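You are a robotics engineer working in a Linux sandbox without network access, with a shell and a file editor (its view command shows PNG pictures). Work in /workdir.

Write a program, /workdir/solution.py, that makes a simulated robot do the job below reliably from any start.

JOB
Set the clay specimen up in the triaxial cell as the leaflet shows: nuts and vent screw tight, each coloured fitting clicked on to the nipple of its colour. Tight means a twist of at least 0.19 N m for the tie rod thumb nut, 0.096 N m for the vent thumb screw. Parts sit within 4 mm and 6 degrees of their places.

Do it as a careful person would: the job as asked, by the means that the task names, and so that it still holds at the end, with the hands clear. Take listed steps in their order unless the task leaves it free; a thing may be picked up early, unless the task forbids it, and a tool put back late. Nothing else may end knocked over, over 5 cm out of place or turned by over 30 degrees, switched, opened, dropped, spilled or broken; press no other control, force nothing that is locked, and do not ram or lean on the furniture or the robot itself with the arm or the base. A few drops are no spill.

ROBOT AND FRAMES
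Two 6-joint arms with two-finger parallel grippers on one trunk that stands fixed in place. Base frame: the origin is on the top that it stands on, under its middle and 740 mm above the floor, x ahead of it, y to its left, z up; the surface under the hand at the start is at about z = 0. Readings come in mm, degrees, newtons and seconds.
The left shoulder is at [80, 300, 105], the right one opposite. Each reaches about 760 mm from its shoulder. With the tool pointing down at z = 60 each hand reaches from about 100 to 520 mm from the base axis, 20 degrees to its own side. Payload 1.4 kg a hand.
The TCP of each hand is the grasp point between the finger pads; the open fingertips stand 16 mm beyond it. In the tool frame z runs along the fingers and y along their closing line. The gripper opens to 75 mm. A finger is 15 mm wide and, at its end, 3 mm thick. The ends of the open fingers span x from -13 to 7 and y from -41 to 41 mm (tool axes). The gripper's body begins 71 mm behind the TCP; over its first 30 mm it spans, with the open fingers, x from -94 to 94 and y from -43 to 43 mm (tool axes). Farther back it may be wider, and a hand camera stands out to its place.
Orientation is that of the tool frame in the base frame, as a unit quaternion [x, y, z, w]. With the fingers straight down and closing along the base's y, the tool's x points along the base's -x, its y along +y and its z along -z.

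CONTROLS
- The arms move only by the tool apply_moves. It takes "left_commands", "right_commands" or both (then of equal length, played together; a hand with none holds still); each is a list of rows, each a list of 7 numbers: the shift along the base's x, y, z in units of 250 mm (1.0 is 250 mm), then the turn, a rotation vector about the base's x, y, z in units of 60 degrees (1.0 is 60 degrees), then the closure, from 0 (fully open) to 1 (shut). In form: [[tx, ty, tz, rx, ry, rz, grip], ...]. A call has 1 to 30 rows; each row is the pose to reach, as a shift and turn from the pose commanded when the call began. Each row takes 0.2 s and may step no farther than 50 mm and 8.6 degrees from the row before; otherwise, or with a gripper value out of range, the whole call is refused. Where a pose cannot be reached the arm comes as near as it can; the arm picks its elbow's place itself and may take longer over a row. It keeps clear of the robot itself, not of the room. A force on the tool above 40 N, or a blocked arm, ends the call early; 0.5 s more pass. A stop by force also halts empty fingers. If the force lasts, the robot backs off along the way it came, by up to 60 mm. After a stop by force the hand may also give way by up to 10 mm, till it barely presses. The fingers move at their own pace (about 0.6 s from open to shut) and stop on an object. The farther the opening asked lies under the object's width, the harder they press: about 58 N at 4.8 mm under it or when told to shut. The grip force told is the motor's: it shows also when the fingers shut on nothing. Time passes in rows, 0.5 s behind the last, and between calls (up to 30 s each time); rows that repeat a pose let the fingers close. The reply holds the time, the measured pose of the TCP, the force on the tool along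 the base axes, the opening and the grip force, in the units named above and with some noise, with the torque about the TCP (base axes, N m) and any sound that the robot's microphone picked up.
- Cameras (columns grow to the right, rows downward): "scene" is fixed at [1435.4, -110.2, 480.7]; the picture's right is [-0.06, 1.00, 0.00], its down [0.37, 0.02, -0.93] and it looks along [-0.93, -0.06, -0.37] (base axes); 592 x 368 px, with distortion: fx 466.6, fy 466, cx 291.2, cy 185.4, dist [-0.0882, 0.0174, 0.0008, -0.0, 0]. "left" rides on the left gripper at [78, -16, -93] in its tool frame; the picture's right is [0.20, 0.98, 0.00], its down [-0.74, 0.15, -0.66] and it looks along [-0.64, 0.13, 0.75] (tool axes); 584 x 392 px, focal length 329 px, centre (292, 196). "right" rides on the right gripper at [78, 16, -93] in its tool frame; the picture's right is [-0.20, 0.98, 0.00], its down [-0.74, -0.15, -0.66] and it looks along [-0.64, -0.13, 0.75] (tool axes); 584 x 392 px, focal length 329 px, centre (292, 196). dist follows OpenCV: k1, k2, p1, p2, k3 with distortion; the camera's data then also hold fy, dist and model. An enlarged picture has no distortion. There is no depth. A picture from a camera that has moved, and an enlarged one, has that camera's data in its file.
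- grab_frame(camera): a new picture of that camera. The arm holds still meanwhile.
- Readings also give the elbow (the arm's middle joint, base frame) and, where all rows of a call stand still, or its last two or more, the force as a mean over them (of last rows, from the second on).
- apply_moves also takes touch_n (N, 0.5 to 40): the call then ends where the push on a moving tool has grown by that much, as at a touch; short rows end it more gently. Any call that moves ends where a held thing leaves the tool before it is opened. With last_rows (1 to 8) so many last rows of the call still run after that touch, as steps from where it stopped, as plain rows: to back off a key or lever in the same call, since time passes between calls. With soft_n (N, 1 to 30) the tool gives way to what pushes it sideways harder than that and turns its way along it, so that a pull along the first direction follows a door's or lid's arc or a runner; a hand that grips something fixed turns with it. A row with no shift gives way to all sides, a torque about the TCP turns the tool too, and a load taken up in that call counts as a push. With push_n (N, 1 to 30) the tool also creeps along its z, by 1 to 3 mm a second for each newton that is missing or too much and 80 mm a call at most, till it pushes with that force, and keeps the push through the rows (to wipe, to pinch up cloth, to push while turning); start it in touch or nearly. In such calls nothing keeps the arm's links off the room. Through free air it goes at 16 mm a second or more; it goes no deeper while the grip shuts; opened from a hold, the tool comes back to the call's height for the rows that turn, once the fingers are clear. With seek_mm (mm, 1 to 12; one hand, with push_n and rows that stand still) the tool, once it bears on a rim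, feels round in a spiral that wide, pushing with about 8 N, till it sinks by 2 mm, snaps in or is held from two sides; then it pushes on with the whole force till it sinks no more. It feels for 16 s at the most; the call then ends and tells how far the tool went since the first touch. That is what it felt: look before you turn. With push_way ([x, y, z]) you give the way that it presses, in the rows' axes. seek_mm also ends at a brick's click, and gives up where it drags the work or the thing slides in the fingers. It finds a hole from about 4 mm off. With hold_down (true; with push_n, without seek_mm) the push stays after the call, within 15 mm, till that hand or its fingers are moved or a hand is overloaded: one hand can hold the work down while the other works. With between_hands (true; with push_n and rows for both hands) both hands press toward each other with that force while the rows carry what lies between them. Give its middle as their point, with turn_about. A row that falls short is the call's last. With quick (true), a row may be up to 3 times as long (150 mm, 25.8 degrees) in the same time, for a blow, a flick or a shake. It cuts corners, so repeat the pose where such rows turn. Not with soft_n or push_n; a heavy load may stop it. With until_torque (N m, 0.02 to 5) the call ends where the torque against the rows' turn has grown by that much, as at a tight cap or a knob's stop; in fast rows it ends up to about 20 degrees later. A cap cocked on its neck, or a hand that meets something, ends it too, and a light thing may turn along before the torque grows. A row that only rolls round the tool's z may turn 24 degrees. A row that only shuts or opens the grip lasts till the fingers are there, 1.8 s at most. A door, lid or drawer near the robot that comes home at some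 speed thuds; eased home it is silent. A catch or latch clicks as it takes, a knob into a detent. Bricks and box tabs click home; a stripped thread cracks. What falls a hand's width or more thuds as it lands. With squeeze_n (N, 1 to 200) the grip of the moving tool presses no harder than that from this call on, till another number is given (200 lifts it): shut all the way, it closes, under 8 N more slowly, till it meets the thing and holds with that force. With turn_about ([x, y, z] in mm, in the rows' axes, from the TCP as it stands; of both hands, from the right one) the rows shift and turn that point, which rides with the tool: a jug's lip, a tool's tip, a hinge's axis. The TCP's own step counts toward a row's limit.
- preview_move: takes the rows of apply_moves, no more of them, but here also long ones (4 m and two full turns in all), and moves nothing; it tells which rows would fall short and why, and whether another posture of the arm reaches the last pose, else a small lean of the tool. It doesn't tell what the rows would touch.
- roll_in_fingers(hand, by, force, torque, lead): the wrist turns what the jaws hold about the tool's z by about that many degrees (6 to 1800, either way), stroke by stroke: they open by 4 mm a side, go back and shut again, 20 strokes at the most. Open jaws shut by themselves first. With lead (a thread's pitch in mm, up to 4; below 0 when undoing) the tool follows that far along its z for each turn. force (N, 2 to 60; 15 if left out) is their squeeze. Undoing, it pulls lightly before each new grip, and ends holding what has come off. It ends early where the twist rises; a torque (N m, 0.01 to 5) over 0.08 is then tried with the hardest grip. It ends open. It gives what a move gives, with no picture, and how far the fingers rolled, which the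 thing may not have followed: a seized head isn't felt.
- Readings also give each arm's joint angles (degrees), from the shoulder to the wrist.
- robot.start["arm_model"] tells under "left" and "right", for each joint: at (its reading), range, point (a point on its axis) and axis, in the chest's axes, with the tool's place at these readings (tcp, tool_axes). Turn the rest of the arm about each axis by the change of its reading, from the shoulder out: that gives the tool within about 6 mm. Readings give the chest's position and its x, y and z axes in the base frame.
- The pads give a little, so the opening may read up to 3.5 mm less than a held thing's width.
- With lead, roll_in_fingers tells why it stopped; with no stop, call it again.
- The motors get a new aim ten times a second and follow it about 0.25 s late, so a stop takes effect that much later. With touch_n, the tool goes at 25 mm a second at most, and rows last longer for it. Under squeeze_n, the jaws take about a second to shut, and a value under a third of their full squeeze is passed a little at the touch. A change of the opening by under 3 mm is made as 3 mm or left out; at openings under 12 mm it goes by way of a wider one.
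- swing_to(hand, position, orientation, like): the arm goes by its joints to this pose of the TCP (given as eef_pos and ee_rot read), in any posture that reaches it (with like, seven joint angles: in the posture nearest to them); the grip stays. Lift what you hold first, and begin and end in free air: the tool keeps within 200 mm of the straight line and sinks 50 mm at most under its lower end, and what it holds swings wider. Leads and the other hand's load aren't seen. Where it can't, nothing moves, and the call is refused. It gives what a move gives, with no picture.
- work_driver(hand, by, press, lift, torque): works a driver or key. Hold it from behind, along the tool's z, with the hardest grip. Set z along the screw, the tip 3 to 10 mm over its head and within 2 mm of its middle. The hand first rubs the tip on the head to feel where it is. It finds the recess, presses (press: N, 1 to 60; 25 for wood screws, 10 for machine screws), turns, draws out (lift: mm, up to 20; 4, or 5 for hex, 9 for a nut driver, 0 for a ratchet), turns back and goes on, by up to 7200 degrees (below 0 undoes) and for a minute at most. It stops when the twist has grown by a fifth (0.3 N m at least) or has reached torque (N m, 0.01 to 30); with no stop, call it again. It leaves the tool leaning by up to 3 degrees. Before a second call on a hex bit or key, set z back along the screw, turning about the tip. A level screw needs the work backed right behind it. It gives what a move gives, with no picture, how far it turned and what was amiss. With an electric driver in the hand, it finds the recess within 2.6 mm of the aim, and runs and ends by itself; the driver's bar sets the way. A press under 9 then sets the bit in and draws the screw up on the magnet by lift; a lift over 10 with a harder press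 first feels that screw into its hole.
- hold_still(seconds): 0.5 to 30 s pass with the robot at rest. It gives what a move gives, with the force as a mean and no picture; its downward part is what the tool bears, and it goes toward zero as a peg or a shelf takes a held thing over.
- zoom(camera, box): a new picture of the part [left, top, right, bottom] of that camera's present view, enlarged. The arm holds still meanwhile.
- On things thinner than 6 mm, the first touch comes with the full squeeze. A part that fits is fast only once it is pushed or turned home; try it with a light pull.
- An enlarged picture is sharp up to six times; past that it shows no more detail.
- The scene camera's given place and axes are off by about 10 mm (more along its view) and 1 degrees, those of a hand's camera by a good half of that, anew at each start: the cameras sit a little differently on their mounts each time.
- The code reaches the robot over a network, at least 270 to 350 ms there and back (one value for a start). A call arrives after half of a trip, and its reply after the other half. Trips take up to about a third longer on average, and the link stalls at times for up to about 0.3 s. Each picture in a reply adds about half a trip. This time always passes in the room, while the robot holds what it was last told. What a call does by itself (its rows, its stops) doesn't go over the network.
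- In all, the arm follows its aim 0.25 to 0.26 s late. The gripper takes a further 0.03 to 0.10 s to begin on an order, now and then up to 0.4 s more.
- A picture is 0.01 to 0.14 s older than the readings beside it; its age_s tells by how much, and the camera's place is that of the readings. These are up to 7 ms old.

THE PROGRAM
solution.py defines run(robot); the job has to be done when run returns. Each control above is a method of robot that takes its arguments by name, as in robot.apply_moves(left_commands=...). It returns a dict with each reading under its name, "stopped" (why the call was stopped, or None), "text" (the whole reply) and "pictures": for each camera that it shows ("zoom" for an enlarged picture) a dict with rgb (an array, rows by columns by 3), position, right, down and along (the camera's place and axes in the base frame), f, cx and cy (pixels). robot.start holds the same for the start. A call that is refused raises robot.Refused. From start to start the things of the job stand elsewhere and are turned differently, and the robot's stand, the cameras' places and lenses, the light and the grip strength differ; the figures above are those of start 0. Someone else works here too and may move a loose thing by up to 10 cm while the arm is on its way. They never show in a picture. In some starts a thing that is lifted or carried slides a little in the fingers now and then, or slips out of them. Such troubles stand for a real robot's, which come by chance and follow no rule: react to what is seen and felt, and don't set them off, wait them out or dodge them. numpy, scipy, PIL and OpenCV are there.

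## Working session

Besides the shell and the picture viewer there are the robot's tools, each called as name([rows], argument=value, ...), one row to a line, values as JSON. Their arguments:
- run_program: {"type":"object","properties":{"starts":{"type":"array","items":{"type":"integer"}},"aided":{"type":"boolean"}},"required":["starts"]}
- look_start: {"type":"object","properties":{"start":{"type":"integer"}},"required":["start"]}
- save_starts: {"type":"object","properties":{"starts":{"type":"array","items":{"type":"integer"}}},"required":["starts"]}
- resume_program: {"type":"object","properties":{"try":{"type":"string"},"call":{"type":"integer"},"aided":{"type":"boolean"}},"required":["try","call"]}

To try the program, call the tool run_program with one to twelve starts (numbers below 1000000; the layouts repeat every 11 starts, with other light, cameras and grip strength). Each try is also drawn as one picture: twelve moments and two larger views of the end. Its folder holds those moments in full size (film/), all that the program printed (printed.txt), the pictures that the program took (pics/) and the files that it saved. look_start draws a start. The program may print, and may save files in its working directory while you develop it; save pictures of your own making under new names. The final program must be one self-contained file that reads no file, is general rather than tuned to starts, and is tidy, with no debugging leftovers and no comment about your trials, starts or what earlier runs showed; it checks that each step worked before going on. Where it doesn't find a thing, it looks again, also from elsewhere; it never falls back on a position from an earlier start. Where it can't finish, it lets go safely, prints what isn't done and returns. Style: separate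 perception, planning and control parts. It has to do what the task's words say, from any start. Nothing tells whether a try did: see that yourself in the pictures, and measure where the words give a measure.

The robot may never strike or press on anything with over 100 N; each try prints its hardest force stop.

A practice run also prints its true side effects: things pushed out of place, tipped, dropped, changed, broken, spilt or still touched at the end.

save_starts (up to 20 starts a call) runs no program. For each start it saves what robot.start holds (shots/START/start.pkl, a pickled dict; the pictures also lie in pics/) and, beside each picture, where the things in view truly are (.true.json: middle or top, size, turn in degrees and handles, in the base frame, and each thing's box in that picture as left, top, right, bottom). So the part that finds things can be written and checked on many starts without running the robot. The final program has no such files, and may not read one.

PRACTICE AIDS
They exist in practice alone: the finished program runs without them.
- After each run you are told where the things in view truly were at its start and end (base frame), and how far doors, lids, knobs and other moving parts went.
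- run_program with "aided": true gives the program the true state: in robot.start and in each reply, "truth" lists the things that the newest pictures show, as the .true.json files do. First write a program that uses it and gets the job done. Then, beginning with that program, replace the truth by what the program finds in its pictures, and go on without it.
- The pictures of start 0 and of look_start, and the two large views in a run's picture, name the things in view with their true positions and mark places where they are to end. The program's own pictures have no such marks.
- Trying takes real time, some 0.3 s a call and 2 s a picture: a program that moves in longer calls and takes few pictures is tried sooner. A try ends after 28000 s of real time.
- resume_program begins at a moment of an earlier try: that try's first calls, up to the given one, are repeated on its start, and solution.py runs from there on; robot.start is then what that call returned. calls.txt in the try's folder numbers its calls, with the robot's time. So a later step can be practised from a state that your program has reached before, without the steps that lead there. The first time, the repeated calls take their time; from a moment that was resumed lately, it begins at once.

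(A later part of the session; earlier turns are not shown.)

```bash
cd /workdir; cat src/i_skills.py
```

```text
# =====================================================================================
# Control: picking, placing, fitting and screwing
# =====================================================================================
class Skills:
    """What the two arms can do, by the planner's choices and checked by sight and touch."""

    def __init__(self, robot):
        self.left, self.right = Arm(robot, 'left'), Arm(robot, 'right')
        self.sight = Sight(robot)
        self.plan = Planner(self.sight.bodies, (self.left, self.right))
        self.eye = None  # the left arm, while its camera watches the cell from the side

    def travel(self, arm, goal, margin=16, pace=36):
        """Takes an arm to a posture, round the things and the other arm."""
        for _ in range(3):
            if self.plan.surroundings(arm).gap(arm.posture, 10) < (4 if arm.load else 9):
                arm.line(raised(arm.pose, 5, 14))
        arm.forget()
        route, other = self.plan.route(arm, goal, margin), self.left if arm is self.right else self.right
        if route is None and np.abs(other.posture - self.plan.aside(other)).max() > 5:
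            self.stand_aside(other)
            route = self.plan.route(arm, goal, margin)
        if route is None:
            raise Trouble(f'there is no free way for the {arm.side} arm')
        self.eye = None if arm is self.eye else self.eye
        arm.resync()
        arm.follow(route, pace - 20 * arm.weight, hold=1)

    def go(self, arm, pose):
        arm.forget()
        self.travel(arm, arm.posture_for(pose))

    def stand_aside(self, arm):
        self.travel(arm, self.plan.aside(arm), 30, 42)

    def watch(self, point):
        """Has the left hand's camera watch a point from the side, where it can."""
        posture = None if self.eye else self.plan.side_view(self.left, point)
        if posture is not None:
            try:
                self.left.grip(FULL_OPENING, hold=1)
                self.travel(self.left, posture, 25)
            except Trouble:
                return self.stand_aside(self.left)
            self.left.pause(1.5)
            self.sight.place_hand(self.left)
            self.eye = self.left

    def stop_watching(self):
        if self.eye:
            self.stand_aside(self.eye)

    def look(self, arm, point, half, target=None, doubt=STANDING):
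        arm.pause(0.7)
        watched = self.eye and self.eye is not arm and point[2] > 150
        return self.sight.look(arm, point, half, target, doubt, self.eye if watched else None)

    def find_again(self, arm, body):
        """Looks for a body from one viewpoint after another, first nearby and then all over the table."""
        last, base = body.pose.pos * (1, 1, 0), self.plan.named('base').pose.pos
        self.stop_watching()
        if arm.load is None:
            arm.grip(FULL_OPENING, hold=1)
        for point, turn, reach in ((last, 0, 130), (last, 50, 170), (last, -50, 170), (base, 0, None), (base, 50, None)):
            for posture in self.plan.viewpoints(arm, point, (turn, turn / 2), (0,))[:1]:
                self.travel(arm, posture, 25)
            arm.pause(0.7)
            if self.sight.search(arm, body, reach):
                return
        raise Trouble(f'the {body.name} is not to be seen standing anywhere')

    def fetch(self, arm, body, choose):
        """Picks a body up by the grip that `choose` plans, and gives the goal that was planned with it."""
        self.stop_watching()
        for attempt in range(4):
            if attempt:
                self.find_again(arm, body)
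            _, grip, goal = choose()
            if grip and self.close_on(arm, grip):
                if HOLDS[body.name].lift:
                    arm.line(raised(arm.pose, 0, HOLDS[body.name].lift), 10, hold=1)
                    self.check_hold(arm)
                return goal
        raise Trouble(f'the {body.name} could not be gripped')

    def close_on(self, arm, grip):
        body, hold = grip.body, HOLDS[grip.body.name]
        arm.grip(hold.opening, hold=2)
        self.go(arm, grip.tool(1))
        doubt = STANDING + spread(0, (0, 0, 1.5 * body.shape.turns))
        point = grip.point if body.shape.extent > 75 else body.middle
        if not self.look(arm, point, np.clip(body.shape.extent + 25, 45, 90), body, doubt):
            return False
        arm.follow(arm.postures([grip.tool(share) for share in (0.9, 0.7, 0.5, 0.3, 0.1)]), 8)
        if arm.settle(grip.tool()) < 4:
            arm.grip(0, hold.squeeze, hold=6)
            if max(hold.width - 4.5, 1.2) < arm.opening < hold.width + 2:
                arm.take(body, grip.point)
                return True
            arm.grip(hold.opening)
        arm.line(grip.tool(1))
        return False

    def check_hold(self, arm):
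        """Looks how the load lies in the fingers."""
        self.sight.in_hand(arm)
        shift, turn = apart(arm.grasp.local, arm.first_grasp)
        if shift > 10 or turn > 20:
            raise BadHold(f'the {arm.load.name} has slid far in the fingers')

    def way_to(self, arm, seat):
        """A function that gives the tool's pose with the load a given way above and before its seat."""
        azimuth = self.plan.azimuth(arm, seat)
        return lambda up, back=0.0: seat.tool(arm.held, azimuth, back, up)

    def lower(self, arm, tool, within=4.0):
        """Sets the load down from a few millimetres up, and takes its weight off the arm."""
        arm.line(tool(7), 6)
        arm.settle(tool(6))
        for up in np.arange(4.5, -3, -1.5):
            arm.steer(tool(up), 0.4 * (up > 2))
            if up < 2 and arm.miss(tool(up))[2] < -2.5:
                break
        self.bear_down(arm, tool, 1.5, within)

    @staticmethod
    def bear_down(arm, tool, force, within=4.0):
        """Presses the load on to its seat. Fingertips that reach below it may land there first."""
        arm.press(tool(max(-arm.miss(tool(0))[2] - 1.5, 0)), force)
        proud = -arm.miss(tool(0))[2]
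        if proud > within + max(arm.load.pose.pos[2] - arm.pose(CORNER)[2], 0):
            raise Trouble(f'the {arm.load.name} does not go down on its seat')
        arm.weight = 0.0
        arm.press(tool(proud - 1), 0)

    @staticmethod
    def release(arm, seat, spread_by=12.0):
        """Opens the fingers from a load that is on its seat."""
        body = arm.part_with(seat.parent)
        body.place(upright((*body.pose.pos[:2], seat.pose.pos[2]), body.pose.yaw))
        arm.grip(arm.width + spread_by)
        return body

    @staticmethod
    def rise_from(arm, body):
        arm.line(raised(arm.pose, 0, body.shape.bounds[1][2] - HOLDS[body.name].low + 20), 10)

    def leave(self, arm, seat, height=0.0):
        """Lets go of a load that its guide holds this high over its seat, and lifts the hand clear."""
        body = self.release(arm, seat, 14)
        body.place(upright(seat.pose.pos + height * UP, body.pose.yaw))
        self.rise_from(arm, body)
        return body

    def stand(self, arm, seat, within=14.0):
        """Stands the load on the table, whose height is less sure far from the cell."""
        tool = self.way_to(arm, seat)
        self.go(arm, tool(24))
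        self.sight.in_hand(arm)
        self.lower(arm, tool, within)
        self.rise_from(arm, self.release(arm, seat, 18))

    def put_back(self, arm):
        """Takes the load back to where it came from. One that needs no holder may go to a free place instead."""
        depth = HOLDS[arm.load.name].depth
        if depth:
            tool = self.way_to(arm, arm.origin)
            self.go(arm, tool(depth + 17))
            self.sight.in_hand(arm)
            self.insert(arm, arm.origin, tool, depth)
            self.descend(arm, tool, 0)
            self.bear_down(arm, tool, 1.5)
            self.leave(arm, arm.origin)
        else:
            for seat in (arm.origin, *self.plan.parking(arm, arm.load, 2)):
                if arm.load:
                    with suppress(Trouble):
                        self.stand(arm, seat)

    def stack(self, arm, seat):
        """Takes the load in between two rods, sets it down and draws the hand out again."""
        tool, rails = self.way_to(arm, seat), np.array([-60.0, 0, -60])
        self.go(arm, tool(11, 85))
        self.check_hold(arm)
        arm.settle(tool(10, 85), 1.5)
        self.insist(self.look(arm, seat.pose.pos - 45 * ahead(arm.pose), 95), 'the cell')
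        for back in (85, 85, *range(80, -1, -8)):
            arm.steer(tool(10, back), point=rails)
        self.insist(self.look(arm, seat.pose.pos + 10 * UP, 60), 'the cell')
        self.lower(arm, tool)
        start = arm.pose
        body = self.release(arm, seat, HOLDS[arm.load.name].width + 2.5 - arm.width)
        for back, up in ((2, 3), (5, 6), (9, 9), (15, 12), (22, 15), (30, 18), (40, 18), (50, 18)):
            arm.steer(raised(start, back, up))
        arm.line(raised(start, 105, 22))
        return body

    def insert(self, arm, seat, tool, mouth, half=45, lever=(8, 8, 3)):
        """Starts the load on to or into its counterpart, which it meets `mouth` over the seat."""
        def sunk():
            return arm.miss(tool(mouth))[2] > 2.2

        for _ in range(4):
            for up in (10, 8, 8):
                arm.steer(tool(mouth + up), lever=lever)
            self.insist(self.look(arm, seat.pose.pos + (mouth + 5) * UP, half), 'the cell')
            for up in (7, 6, 5, 4, 3, 2, 1, 0, -1, -2, -3, -4.5, -6):
                arm.steer(tool(mouth + up), 0.4 * (up > 1), lever)
                self.check_free(arm, tool(mouth + up))
                if up < -2 and sunk():
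                    return
            if self.feel_for_hole(arm, tool(mouth), sunk, 0.8 if seat.keyed else 6):
                return
            arm.line(tool(mouth + 12), 6, hold=2)
            if arm.load.name in THREADS and arm.miss(tool(mouth + 12))[2] > 8:
                return  # its thread holds it
        raise Trouble(f'the {arm.load.name} does not go on')

    @staticmethod
    def check_free(arm, pose):
        if norm(arm.miss(pose)) > 15:
            raise Trouble(f'the {arm.load.name} is caught on its way down')

    @staticmethod
    def feel_for_hole(arm, pose, sunk, twist):
        """Rubs the load round in widening circles, turning it to and fro, till it sinks."""
        for radius in (0, 1.5, 2.5, 3.5, 4.5):
            arm.play([arm.pressing(pose.turned(twist * DEG * np.sin(3 * angle) * UP, pose(arm.point))
                                   .shifted(radius * heading(angle)), 2.0) for angle in np.linspace(0, 2 * np.pi, 19)])
            if sunk():
                return True
        return False

    @staticmethod
    def descend(arm, tool, to, step=6.0, lever=(8, 8, 3)):
        """Slides the load down along what guides it."""
        arm.push, start = np.zeros(6), -arm.miss(tool(0))[2]
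        for up in np.linspace(start, to, 2 + int(abs(start - to) / step))[1:]:
            arm.steer(tool(up), 0, lever)

    @staticmethod
    def click(arm, tool):
        """Presses the load home with harder and harder pushes, and tries it with a light pull."""
        arm.heard = ''
        for force in (16, 21, 26, 31, 37, 44):
            with suppress(Stopped):
                arm.press(tool(2), 10)
                light, rows = (arm.aim, arm.push), arm.paced([arm.pressing(tool(2), force)], 25)
                arm.push = light[1]
                arm.play(rows + rows[-1:] * 2 + rows[-2::-1] + [light[0]])
            heard = 'snap' in arm.heard or 'click' in arm.heard
            if heard:
                break
        risen = 0.0 if heard else np.inf
        with suppress(Stopped):
            arm.press(tool(0), 0)
            arm.press(tool(0), -3, hold=2)
            risen = -arm.miss(tool(0))[2]
            arm.press(tool(0), 0)
        if risen > (6 if heard else 1.5):
            raise Trouble(f'the {arm.load.name} fitting does not click on')

    @staticmethod
    def swing(arm, body, tilt, start, end, step, force=0.0):
        """Aims that turn the hand about a screw's axis from one azimuth to another."""
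        corner = body.pose.pos + HOLDS[body.name].low * UP
        azimuths = np.linspace(start, end, 1 + int(np.ceil(abs(end - start) / step)))[1:]
        arm.bias = np.zeros(6)
        return [arm.pressing(tool_at(corner, azimuth, tilt), force) for azimuth in azimuths]

    def straddle(self, arm, body):
        """Brings the open fingers round a screw, at the start of its widest stroke, which it gives."""
        arc = self.plan.arc(arm, body)
        if arc is None:
            raise Trouble(f'there is no room to turn the {body.name}')
        grip = Grip(body, arc[2], arc[0])
        arm.grip(HOLDS[body.name].width + 13, hold=2)
        self.go(arm, grip.tool(0.8))
        self.gauge(arm, body)
        arm.follow(arm.postures([grip.tool(share) for share in (0.7, 0.5, 0.3, 0.1)]), 8)
        arm.settle(grip.tool(), 1.2)
        return arc

    def gauge(self, arm, body):
        self.insist(self.look(arm, body.middle, 45, body, spread((0.3, 0.3, 1.5), 0)), f'the {body.name}')

    def run_down(self, arm, body, seat, leave):
        """Turns a screw down, stroke by stroke, till it is `leave` millimetres from its seat."""
        tilt, low, high = self.straddle(arm, body)
        width, drop = HOLDS[body.name].width, THREADS[body.name].pitch * (high - low) / 360
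        pinch, stalls = 2.8, 0
        while stalls < 4:
            height = body.pose.pos[2] - seat.pose.pos[2]
            strokes = min(4, int((height - leave) / drop + 0.5))
            if strokes < 1:
                return self.rise_from(arm, body)
            for done in range(0, strokes, 2):
                count = min(strokes - done, 2)
                turn, back = (self.swing(arm, body, tilt, *ends, 22) for ends in ((high, low), (low, high)))
                rows = back[-1:] + turn + turn[-1:] * 2 + back + back[-1:]
                closures = [closure_for(width - pinch)] * (len(turn) + 2) + [closure_for(width + 13)] * (len(back) + 2)
                arm.play(rows * count, closures * count, quick=True)
                body.local = body.local.shifted(-count * drop * UP)
            self.gauge(arm, body)
            if height - (body.pose.pos[2] - seat.pose.pos[2]) < 0.3 * strokes * drop:
                if height < 1.2:
                    return self.rise_from(arm, body)
                pinch, stalls = pinch + 0.6, stalls + 1
        raise Trouble(f'the {body.name} does not run down its thread')

    def tighten(self, arm, body):
        """Turns a screw till the robot stops for the twist that it takes; tells whether it was tight from the first."""
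        (tilt, low, high), thread = self.straddle(arm, body), THREADS[body.name]
        for stroke in range(12):
            arm.grip(0, thread.squeeze, hold=5)
            try:
                rows = self.swing(arm, body, tilt, high, low, 6)
                arm.play(rows + rows[-1:], until_torque=thread.tight + TWIST_TO_SPARE)
            except Stopped as stop:
                if 'torque' in str(stop):
                    return stroke == 0 and abs(wrap(bearing(ahead(arm.pose)) - high * DEG)) < 20 * DEG
                raise
            finally:
                arm.grip(HOLDS[body.name].width + 13, hold=2)
            arm.play(self.swing(arm, body, tilt, low, high, 7.5))
        raise Trouble(f'the {body.name} does not get tight')

    @staticmethod
    def insist(seen, what):
        if not seen:
            raise Trouble(f'{what} is not seen where it should be')
```

```bash
cd /workdir; cat src/j_job.py
```

```text
# =====================================================================================
# The job, in the leaflet's order
# =====================================================================================
TRIES = 6


class Job(Skills):
    """The steps. Each can be begun again after a trouble."""

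    def __init__(self, robot):
        super().__init__(robot)
        self.seated, self.unseen, self.rest_home, self.failures = {}, [], None, 0

    def steps(self):
        rods = range(len(RODS))
        return [
            ('finding the parts', self.find_parts),
            *((f'the {colour} fitting', self.connect, colour) for colour in ('red', 'blue', 'yellow')),
            ('setting the chamber aside', self.park, 'chamber'),
            ('setting the specimen aside', self.park, 'specimen'),
            ('setting the loading pad aside', self.park_pad),
            ('the lower disc', self.pile_disc, PEDESTAL_TOP),
            ('the specimen', self.pile, 'specimen', PEDESTAL_TOP + 8),
            ('the upper disc', self.pile_disc, PEDESTAL_TOP + 84),
            ('the loading pad', self.pile, 'pad', PEDESTAL_TOP + 92),
            ('putting the disc rest back', self.return_rest),
            ('the chamber', self.set_chamber),
            ('the head', self.set_head),
            *((f'washer {rod + 1}', self.set_washer, rod) for rod in rods),
            *(step for rod in rods for step in ((f'starting nut {rod + 1}', self.start_nut, rod),
                                                (f'running nut {rod + 1} down', self.run_nut, rod))),
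            ('tightening the nuts', self.tighten_nuts),
            ('starting the vent screw', self.start_vent),
            ('running the vent screw down', self.run_vent),
            ('tightening the vent screw', self.tighten_vent),
            ('the ram', self.set_ram),
        ]

    def carry_out(self, step, *arguments):
        """Tries a step till it works; after every second trouble with a new grip."""
        for self.failures in range(TRIES):
            try:
                return step(*arguments)
            except Trouble as trouble:
                if self.failures == TRIES - 1:
                    raise
                with suppress(Trouble):
                    self.stop_watching()
                    for arm in (self.right, self.left):
                        if arm.load and (self.failures % 2 or isinstance(trouble, BadHold)):
                            self.put_back(arm)

    def seat(self, at, **how):
        return Seat(Pose(None, at), self.plan.named('base'), **how)

    def top(self):
        return self.plan.named('base').pose((0, 0, ROD_TOP - 8))

    def watch_top(self):
        """After repeated troubles the left arm stays away, as it may be what hinders the right one."""
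        if self.failures % 3 < 2:
            self.watch(self.top())

    def bring(self, arm, name, seat):
        """Has the arm hold a loose part of this name, gripped so that it can go to the seat."""
        if arm.load is None:
            loose = [body for body in self.sight.bodies if body.name == name and body not in self.seated.values()]
            body = loose[0] if len(loose) == 1 else max(loose, key=lambda body: self.plan.grip(arm, body, [seat])[0])
            self.fetch(arm, body, lambda: self.plan.grip(arm, body, [seat]))
        return arm.load

    def install(self, name, seat, put, height=3.0):
        """Has `put` take a part to its seat, unless one has got there before, and looks whether it is there."""
        def on_seat(part):
            off = part.pose.pos - seat.pose.pos
            return part.name == name and part is not arm.load and norm(off[:2]) < 3.3 and abs(off[2]) < height

        arm = self.right
        body = next(filter(on_seat, self.sight.bodies), None) or put(name, seat)
        doubt = spread(1.5, (1, 1, 0.5 * body.shape.turns))
        for _ in range(2):
            if self.look(arm, body.middle, np.clip(body.shape.extent + 25, 50, 95), body, doubt):
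                break
            arm.line(raised(arm.pose, 15, 10))
        else:
            try:
                self.find_again(arm, body)
            except Trouble:
                self.unseen.append(name)
        if not on_seat(body):
            raise Trouble(f'the {name} is not on its seat')
        self.seated[name, tuple(seat.local.pos)] = body

    def occupant(self, name, seat):
        return self.seated[name, tuple(seat.local.pos)]

    def find_parts(self):
        self.sight.bodies.clear()
        doubtful = self.sight.survey()
        self.plan.mark_table()
        self.insist(self.plan.named('base') not in doubtful, 'the cell base')
        for arm in (self.right, self.left):
            self.calibrate(arm)
        for body in doubtful:
            if body.name != 'leaflet':
                self.find_again(self.left if body.name in NIPPLES else self.right, body)
        self.plan.mark_table()
        self.rest_home = self.plan.named('rest').pose

    def calibrate(self, arm):
        """Learns an arm's errors from pictures of the base out of different postures."""
        arm.model = ArmModel(arm.side)
        arm.locate()
        arm.model.learn(arm.joints, arm.factors, arm.read, np.linalg.inv(spread((4, 4, 2), 100)))
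        shots = []
        for posture in self.plan.calibration(arm):
            self.travel(arm, posture, 35, 42)
            arm.pause(0.5)
            shots.append((self.sight.hand_view(arm), arm.joints, arm.slack))
        self.insist(self.sight.learn_mount(arm, [view for view, _, _ in shots]), 'a finger')
        self.insist(self.sight.learn_arm(arm, shots) >= 4, 'the cell base')
        if arm is self.right:
            self.stand_aside(arm)

    def connect(self, colour):
        arm, seat = self.left, self.seat((*NIPPLES[colour], NIPPLE_FOOT), way=((0, -2), (0, 35)))
        if colour not in self.seated:
            body, mouth = self.bring(arm, colour, seat), NIPPLE_TOP - NIPPLE_FOOT
            tool = self.way_to(arm, seat)
            self.go(arm, tool(mouth + 20))
            self.check_hold(arm)
            self.insert(arm, seat, tool, mouth, 55)
            self.descend(arm, tool, 2)
            self.click(arm, tool)
            self.seated[colour] = body
        if arm.load:
            self.leave(arm, seat)
        if len(self.seated) == len(NIPPLES):
            self.stand_aside(arm)

    def park(self, name, spots=None):
        """Stands a part where it is not in the way, or on the best of the spots that a function gives."""
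        arm, body = self.right, self.plan.named(name)
        spots = spots or (lambda: self.plan.parking(arm, body))
        if arm.load is None:
            seat = self.fetch(arm, body, lambda: self.plan.grip(arm, body, spots()))
        else:
            seats = self.plan.parking(arm, body)
            seat = seats[self.failures % len(seats)]
        self.stand(arm, seat)
        self.plan.parked.append(body)

    def park_pad(self):
        """Frees the post by which the rest is slid."""
        arm, pad = self.right, self.plan.named('pad')
        if arm.load is not pad:
            if pad.parent is self.plan.named('rest') and self.plan.reach(arm, pad) < 0.15 + 0.1 * self.failures:
                self.swing_rest()
            if arm.load:
                self.put_back(arm)
        self.park('pad')

    def swing_rest(self):
        """Hooks the ram behind the rest, where the fingers do not reach, and swings its near end in."""
        arm, rest = self.right, self.plan.named('rest')
        self.bring(arm, 'ram', Seat(self.plan.named('ram').pose))
        self.go(arm, raised(self.plan.hook(arm, rest)[0][0], 25, 40))
        self.check_hold(arm)
        self.insist(self.look(arm, rest.pose((70, -10, 15)), 70, rest, spread((1, 1, 0), (0, 0, 1))), 'the disc rest')
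        path, goal = self.plan.hook(arm, rest)
        arm.line(raised(path[0], 0, 16), 6)
        for up in (16, 16, 14, 12, 10, 8, 6, 4, 2, 0):
            arm.steer(raised(path[0], 0, up))
        arm.follow(arm.postures(path), 4)
        arm.line(raised(arm.pose, -8, 40), 10)
        rest.place(goal)
        self.relocate(rest)

    def relocate(self, rest):
        if not self.look(self.right, rest.pose((35, 0, 15)), 90, rest, spread((4, 4, 0), (0, 0, 4))):
            self.find_again(self.right, rest)

    def slide_rest(self, choose):
        arm, rest, post = self.right, self.plan.named('rest'), Pose(None, HOLDS['rest'].at)
        goal = self.fetch(arm, rest, choose)
        path = [between(rest.pose @ post, goal @ post, share) @ (arm.held @ post).inverse()
                for share in np.linspace(0, 1, 16)[1:]]
        try:
            arm.follow(arm.postures(path), 6, hold=1)
            arm.settle(path[-1], 2.0, 3)
        finally:
            if arm.load:
                self.release(arm, Seat(goal), 18)
        arm.line(raised(arm.pose, 12, 36), 10)
        self.relocate(rest)

    def return_rest(self):
        rest = self.plan.named('rest')
        if np.any(np.greater(apart(rest.pose, self.rest_home), (25, 14))):
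            self.slide_rest(lambda: self.plan.slide_back(self.right, rest, self.rest_home))
        if np.any(np.greater(apart(rest.pose, self.rest_home), (43, 24))):
            raise Trouble('the disc rest is not back in its place')

    def pile_disc(self, height):
        arm, rest = self.right, self.plan.named('rest')
        hardest = min((self.plan.reach(arm, disc) for disc in rest.family(self.sight.bodies)[1:]), default=1)
        if arm.load is None and hardest < 0.3 + 0.2 * self.failures:
            self.slide_rest(lambda: self.plan.slide_in(arm, rest))
        self.pile('disc', height)

    def pile(self, name, height):
        seat = self.seat((0, 0, height), way=((0, -2), (0, 12), (50, 20), (105, 22)), gate=210)
        self.install(name, seat, self.put_on_pile)

    def put_on_pile(self, name, seat):
        self.bring(self.right, name, seat)
        return self.stack(self.right, seat)

    def set_chamber(self):
        seat = self.seat((0, 0, PLATE_TOP), way=((0, 0), (0, 40), (0, ROD_TOP - PLATE_TOP + 21)))
        self.install('chamber', seat, self.put_chamber)

    def put_chamber(self, name, seat):
        arm, clear, mouth = self.right, ROD_TOP - PLATE_TOP + 16, SPIGOT_TOP - PLATE_TOP
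        self.bring(arm, name, seat)
        tool = self.way_to(arm, seat)
        self.go(arm, tool(clear))
        self.watch_top()
        arm.settle(tool(clear), 1.5)
        if self.eye:
            self.insist(self.look(arm, self.top() + 25 * UP, 110), 'the cell')
        arm.settle(tool(clear - 3), 1.5)
        for up in np.arange(clear - 10, mouth + 12, -8):
            arm.steer(tool(up), 0.3)
            self.check_free(arm, tool(up))
        self.insert(arm, seat, tool, mouth, 90)
        self.bear_down(arm, tool, 6, 5.5)
        return self.leave(arm, seat)

    def set_head(self):
        height = PLATE_TOP + CHAMBER_HEIGHT
        self.install('head', self.seat((0, 0, height), way=((0, 0), (0, ROD_TOP - height + 18)), keyed=True), self.put_head)

    def put_head(self, name, seat):
        arm, head, lever = self.right, self.plan.named(name), (25, 25, 58)
        if arm.load is None and self.plan.grip(arm, head, [seat])[0] < 0.2:
            self.park(name, lambda: self.plan.stopovers(arm, head, seat))
        tool = self.start_on(name, seat, ROD_TOP - seat.local.pos[2], 90, lever)
        self.descend(arm, tool, 0, lever=lever)
        self.bear_down(arm, tool, 2)
        return self.leave(arm, seat)

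    def start_on(self, name, seat, mouth, half=45, lever=(8, 8, 3)):
        """Fetches a part and starts it on the rods or in its hole; gives its way."""
        arm = self.right
        self.bring(arm, name, seat)
        tool = self.way_to(arm, seat)
        self.go(arm, tool(mouth + 17))
        self.watch_top()
        self.check_hold(arm)
        self.insert(arm, seat, tool, mouth, half, lever)
        return tool

    def rod_seat(self, rod, height):
        return self.seat((*RODS[rod], height), way=((0, 18), (0, ROD_TOP - height + 18)))

    def set_washer(self, rod):
        self.install('washer', self.rod_seat(rod, HEAD_TOP), self.put_washer)

    def put_washer(self, name, seat):
        arm = self.right
        self.descend(arm, self.start_on(name, seat, ROD_TOP - HEAD_TOP), 5)
        body = self.release(arm, seat)
        body.place(seat.pose)
        arm.line(raised(arm.pose, 0, 36), 10)
        return body

    def put_screw(self, name, seat):
        """Starts a nut or the vent screw and turns it a little under a light push, so that its thread takes."""
        arm, (mouth, height) = self.right, THREADS[name][:2]
        tool, foot = self.start_on(name, seat, mouth), seat.pose.pos
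        self.descend(arm, tool, height)
        with suppress(Stopped):
            arm.press(tool(height), 2.5)
            poses = [tool(height).turned(turn * DEG * UP, foot) for turn in self.plan.free_turn(arm, tool(height), foot)]
            arm.play([arm.pressing(pose, 2.5) for pose in poses])
            arm.press(poses[-1], 0)
        return self.leave(arm, seat, height)

    def start_nut(self, rod):
        self.install('nut', self.rod_seat(rod, NUT_SEAT), self.put_screw, 11)

    def run_nut(self, rod):
        """A nut that bears on the head before the others are near it would tip the head."""
        seat = self.rod_seat(rod, NUT_SEAT)
        self.run_down(self.right, self.occupant('nut', seat), seat, 0.5)

    def tighten_all(self, screws):
        """Goes round the screws until each is found tight at the first turn."""
        for _ in range(4):
            tight = []
            for body in screws:
                tight.append(self.tighten(self.right, body))
                self.rise_from(self.right, body)
            if all(tight):
                return
        raise Trouble(f'the {screws[0].name} does not stay tight')

    def tighten_nuts(self):
        self.tighten_all([self.occupant('nut', self.rod_seat(rod, NUT_SEAT)) for rod in (2, 1, 0)])

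    def vent_seat(self):
        return self.seat((*VENT_HOLE, HEAD_TOP - 8), way=((0, 3), (0, 28)))

    def start_vent(self):
        self.install('vent screw', self.vent_seat(), self.put_screw, 7.5)

    def run_vent(self):
        self.run_down(self.right, self.plan.named('vent screw'), self.vent_seat(), 0.1)

    def tighten_vent(self):
        self.tighten_all([self.plan.named('vent screw')])

    def set_ram(self):
        self.install('ram', self.seat((0, 0, RAM_FOOT), way=((0, 0), (0, BOSS_MOUTH - RAM_FOOT + 18))), self.put_ram)

    def put_ram(self, name, seat):
        arm, tool = self.right, self.start_on(name, seat, BOSS_MOUTH - RAM_FOOT)
        self.descend(arm, tool, 0)
        self.bear_down(arm, tool, 1.5)
        return self.leave(arm, seat)

    def withdraw(self):
        """Puts down whatever is still in a hand, and takes both arms out of the way."""
        for arm in (self.right, self.left):
            with suppress(Trouble):
                if arm.load:
                    self.put_back(arm)
            with suppress(Trouble):
                if arm.load:
                    self.stand(arm, self.plan.parking(arm, arm.load)[0], np.inf)
            with suppress(Trouble):
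                self.stand_aside(arm)


def run(robot):
    job = Job(robot)
    steps = job.steps()
    for done, (_, *step) in enumerate(steps):
        try:
            job.carry_out(*step)
        except Trouble as trouble:
            print(f'Stopped: {trouble}. Not done:', ', '.join(name for name, *_ in steps[done:]))
            break
    job.withdraw()
    if job.unseen:
        print('Put in place, but not seen there afterwards:', ', '.join(job.unseen))
```

```bash
cd /workdir; cat src/h_arm.py
```

```text
# =====================================================================================
# Control: one arm
# =====================================================================================
class Stopped(Trouble):
    """The robot ended a move early."""


class Arm:
    """Moves one arm to true poses and keeps the frames of its links and hand up to date.

    The joints are springs, so a force is made by aiming past the wanted posture.
    """
    PLAY = np.array([0.13, 0.05, 0.05, 0.05, 0.05, 0.05])
    STIFFNESS = np.array([80.0, 80, 80, 10, 10, 10]) * DEG
    FRICTION = np.array([0.15, 0.4, 0.15, 0.25, 0.25, 0.15])
    RELUCTANCE = np.array([1.0, 2.0, 1.3, 0.35, 0.35, 0.2])

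    def __init__(self, robot, side):
        self.robot, self.side = robot, side
        self.model = ArmModel(side)
        self.hand = Frame(Pose())
        self.camera, self.grasp = Frame(camera_mount(side), self.hand), Frame(Pose(), self.hand)
        self.fingers = [Body('finger', FINGERS[sign], Pose(), self.hand) for sign in FINGERS]
        self.palm = Body('palm', PALMS[side], Pose(), self.hand)
        self.links = [Body('link', shape, Pose()) for shape in LINKS]
        self.load, self.width, self.weight = None, 0.0, 0.0
        self.origin, self.first_grasp = None, None
        self.push, self.bias, self.slack = np.zeros(6), np.zeros(6), np.zeros(6)
        self.closure, self.joints, self.heard = 0.0, None, ''
        self.note(robot.start)
        self.aim, self.wanted, self.in_step = self.joints, self.posture, False

    def note(self, reply):
        """Takes in the readings of a reply."""
        def value(name):
            return np.array(reply[f'{self.side}_{name}'], float)

        self.read = Pose(Rotation.from_quat(value('ee_rot')).as_matrix(), value('eef_pos'))
        joints = np.delete(value('joint angles'), 2)
        rough = tool_pose(self.side, joints)
        slopes = tool_slopes(self.side, joints) / ArmModel.UNITS[:, None]
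        miss = np.r_[self.read.pos - rough.pos, turn_of(self.read.rot @ rough.rot.T) / DEG]
        joints += np.linalg.solve(slopes.T @ slopes + np.eye(6), slopes.T @ miss)
        if self.joints is not None:
            self.slack = np.clip(self.slack + (joints - self.joints) / self.PLAY, -1, 1)
        self.joints, self.text = joints, reply.get('text', '')
        self.heard += ''.join(line for line in self.text.splitlines() if line.startswith('heard'))
        self.torque, self.opening = value('ft_torque'), float(value('gripper_width'))
        for finger, sign in zip(self.fingers, FINGERS):
            finger.local = Pose(None, (0, sign * self.opening / 2, 0))
        self.locate()

    def locate(self):
        self.factors = self.model.factors(self.joints, self.slack, self.weight, self.push)
        self.posture = self.model.true_joints(self.joints, self.factors)
        self.hand.local, points, _ = self.model.chain(self.posture)
        for link, start, end in zip(self.links, points[1:], points[2:]):
            link.local = Pose(rot_of(turn_between(UP, end - start)), start)

    def forget(self):
        """Drops the last picture's correction of the hand's frame."""
        self.model.trim = Pose()
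        self.locate()

    def believe(self):
        """Keeps the correction that a fit made to the hand's frame, for the moves nearby."""
        self.model.trim = Pose()
        self.model.trim = self.model.chain(self.posture)[0].inverse() @ self.pose

    @property
    def pose(self):
        return self.hand.local

    @property
    def held(self):
        """The load's pose in the tool's frame."""
        return self.grasp.local @ self.load.local

    @property
    def point(self):
        """The load's foot, or else the pads' lower corner, in the tool's frame."""
        return self.held(HOLDS[self.load.name].at) if self.load else CORNER

    def call(self, control, **arguments):
        try:
            reply = control(**arguments)
        except self.robot.Refused as refusal:
            raise Trouble(f'the robot refused a move ({refusal})') from refusal
        self.note(reply)
        return reply

    def play(self, aims, closures=None, **options):
        """Plays joint aims as rows."""
        closures = [self.closure] * len(aims) if closures is None else closures
        for first in range(0, len(aims), 30):
            start, rows = tool_pose(self.side, self.aim), []
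            for joints, self.closure in zip(aims[first:first + 30], closures[first:]):
                pose = tool_pose(self.side, joints)
                rows.append([*((pose.pos - start.pos) / 250), *(turn_of(pose.rot @ start.rot.T) / (60 * DEG)),
                             self.closure])
            reply = self.call(self.robot.apply_moves, **{self.side + '_commands': rows}, **options)
            self.aim = joints
            stopped = reply.get('stopped') or 'out of reach' in self.text and 'a pose was out of reach'
            if stopped:
                self.aim, self.wanted, self.in_step = self.joints, self.posture, False
                self.push, self.bias = np.zeros(6), np.zeros(6)
                self.pause(1.0)
                raise Stopped(stopped)
            self.feel_load()

    def pause(self, seconds):
        self.call(self.robot.hold_still, seconds=seconds)
        self.feel_load()

    def feel_load(self):
        """A load that has slipped out is expected where it was taken from, or else on the table under the hand."""
        if self.load and self.opening < self.width - min(3, self.width / 2):
            below = upright(self.load.pose.pos * (1, 1, 0), self.load.pose.yaw)
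            fallen = self.origin if norm((below.pos - self.origin.pose.pos)[:2]) < 30 else Frame(below)
            body = self.part_with(fallen.parent)
            body.place(fallen.pose)
            raise Trouble(f'the {body.name} slipped out of the fingers')

    def paced(self, aims, pace):
        """Rows about `pace` millimetres apart that lead from the present aim through the given ones."""
        way = [self.aim]
        for joints in aims:
            way += list(np.linspace(way[-1], joints, 2 + int(np.abs(joints - way[-1]).max() / 1.5))[1:])
        poses = [tool_pose(self.side, joints) for joints in way]
        marks = np.cumsum([0] + [max(distance, 5.5 * angle) + 1e-9 for distance, angle in map(apart, poses, poses[1:])])
        places = np.linspace(0, marks[-1], 2 + int(marks[-1] / pace))[1:]
        return list(np.transpose([np.interp(places, marks, column) for column in np.transpose(way)]))

    def resync(self):
        """After a stop the robot's aim is unknown; a swing in free air sets it anew."""
        if not self.in_step:
            pose = tool_pose(self.side, self.joints)
            self.aim, self.in_step = self.joints, True
            self.call(self.robot.swing_to, hand=self.side, position=pose.pos.tolist(),
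                      orientation=Rotation.from_matrix(pose.rot).as_quat().tolist(),
                      like=np.insert(self.joints, 2, 0).tolist())

    def aim_for(self, posture):
        """The aim at which the arm stands in a true posture, bearing its load and its push."""
        middle = self.held(self.load.shape.middle) if self.load else CORNER
        burden = levers(self.side, posture, middle)[:, 2] * 9.81 * self.weight
        return self.model.reading(posture, self.weight, self.push) + (burden + self.push) / self.STIFFNESS + self.bias

    def posture_for(self, pose):
        """The true posture for a pose. Where that is too far off, the tool leans outward a little."""
        crosswise = unit(np.cross(pose.pos - arm_root(self.side), UP))
        for lean in range(13):
            posture = self.model.solve(pose.turned(lean * DEG * crosswise, pose(self.point)))
            if self.model.room(posture) > -4:
                return posture
        raise Trouble(f'the {self.side} arm does not reach that far')

    def postures(self, poses):
        return [self.posture_for(pose) for pose in poses]

    def follow(self, postures, pace, hold=0):
        """Goes through true postures, ending a little past the last to make up for friction."""
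        self.bias, self.push, self.wanted = np.zeros(6), np.zeros(6), postures[-1]
        aims = [self.aim_for(posture) for posture in postures]
        self.bias = self.FRICTION * np.clip(aims[-1] - (aims[-2] if len(aims) > 1 else self.aim), -1, 1)
        rows = self.paced(aims[:-1] + [aims[-1] + self.bias], pace)
        self.play(rows + rows[-1:] * hold)

    def line(self, pose, pace=12.0, hold=0):
        """Moves the tool in a straight line."""
        distance, angle = apart(self.pose, pose)
        shares = np.linspace(0, 1, 2 + int(max(distance, 5 * angle) / 10))[1:]
        self.follow(self.postures([between(self.pose, pose, share) for share in shares]), pace, hold)

    def steer(self, pose, height=0.4, lever=(8, 8, 3), point=None):
        """One step to a pose, leaning against the error that friction left in the last step.

        An error in height counts `height` times, and a turn by its `lever` in millimetres.
        """
        point = self.point if point is None else point
        wanted, weights = self.model.chain(self.wanted)[0], np.r_[1, 1, height, lever]
        miss = weights * np.r_[wanted(point) - self.pose(point), turn_of(wanted.rot @ self.pose.rot.T)]
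        slopes = weights[:, None] * tool_slopes(self.side, self.posture, point)
        step = np.linalg.solve(slopes.T @ slopes + np.diag(self.RELUCTANCE ** 2), slopes.T @ miss)
        self.bias, self.wanted = np.clip(self.bias + 0.6 * step, -2, 2), self.posture_for(pose)
        self.play(self.paced([self.aim_for(self.wanted)], 10))

    def miss(self, pose):
        return pose(self.point) - self.pose(self.point)

    def settle(self, pose, within=0.8, tries=5, **weights):
        """Steers to a pose a few millimetres off and tells how far from it the arm stays."""
        for _ in range(tries):
            if norm(self.miss(pose) * (1, 1, 0.6)) < within:
                break
            self.steer(pose, **weights)
        return norm(self.miss(pose))

    def pressing(self, pose, force):
        """The aim at which the tool, if it is held up in this pose, presses down with this force."""
        self.wanted = self.posture_for(pose)
        self.push = -force * levers(self.side, self.wanted, self.point)[:, 2]
        return self.aim_for(self.wanted)

    def press(self, pose, force, hold=1):
        self.bias = np.zeros(6)
        rows = self.paced([self.pressing(pose, force)], 12)
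        self.play(rows + rows[-1:] * hold)

    def grip(self, opening, squeeze=FULL_SQUEEZE, hold=3):
        self.closure = closure_for(opening)
        self.play([self.aim] * hold, squeeze_n=squeeze)

    def take(self, body, point):
        """Notes that the fingers have shut on a body at this point."""
        self.origin = Seat(body.local, body.parent, way=((0, 0), (0, HOLDS[body.name].depth + 24)))
        self.grasp.place(upright(point, bearing(ahead(self.pose))))
        body.attach(self.grasp)
        self.grasp.local.pos[1] = 0
        self.first_grasp = self.grasp.local
        self.load, self.width, self.weight = body, self.opening, HOLDS[body.name].weight

    def part_with(self, parent):
        """Notes that the load now rests on a body, or on the table."""
        body, self.load, self.weight = self.load, None, 0.0
        body.attach(parent)
        return body


def closure_for(opening):
    return float(np.clip(1 - opening / FULL_OPENING, 0, 1))
```

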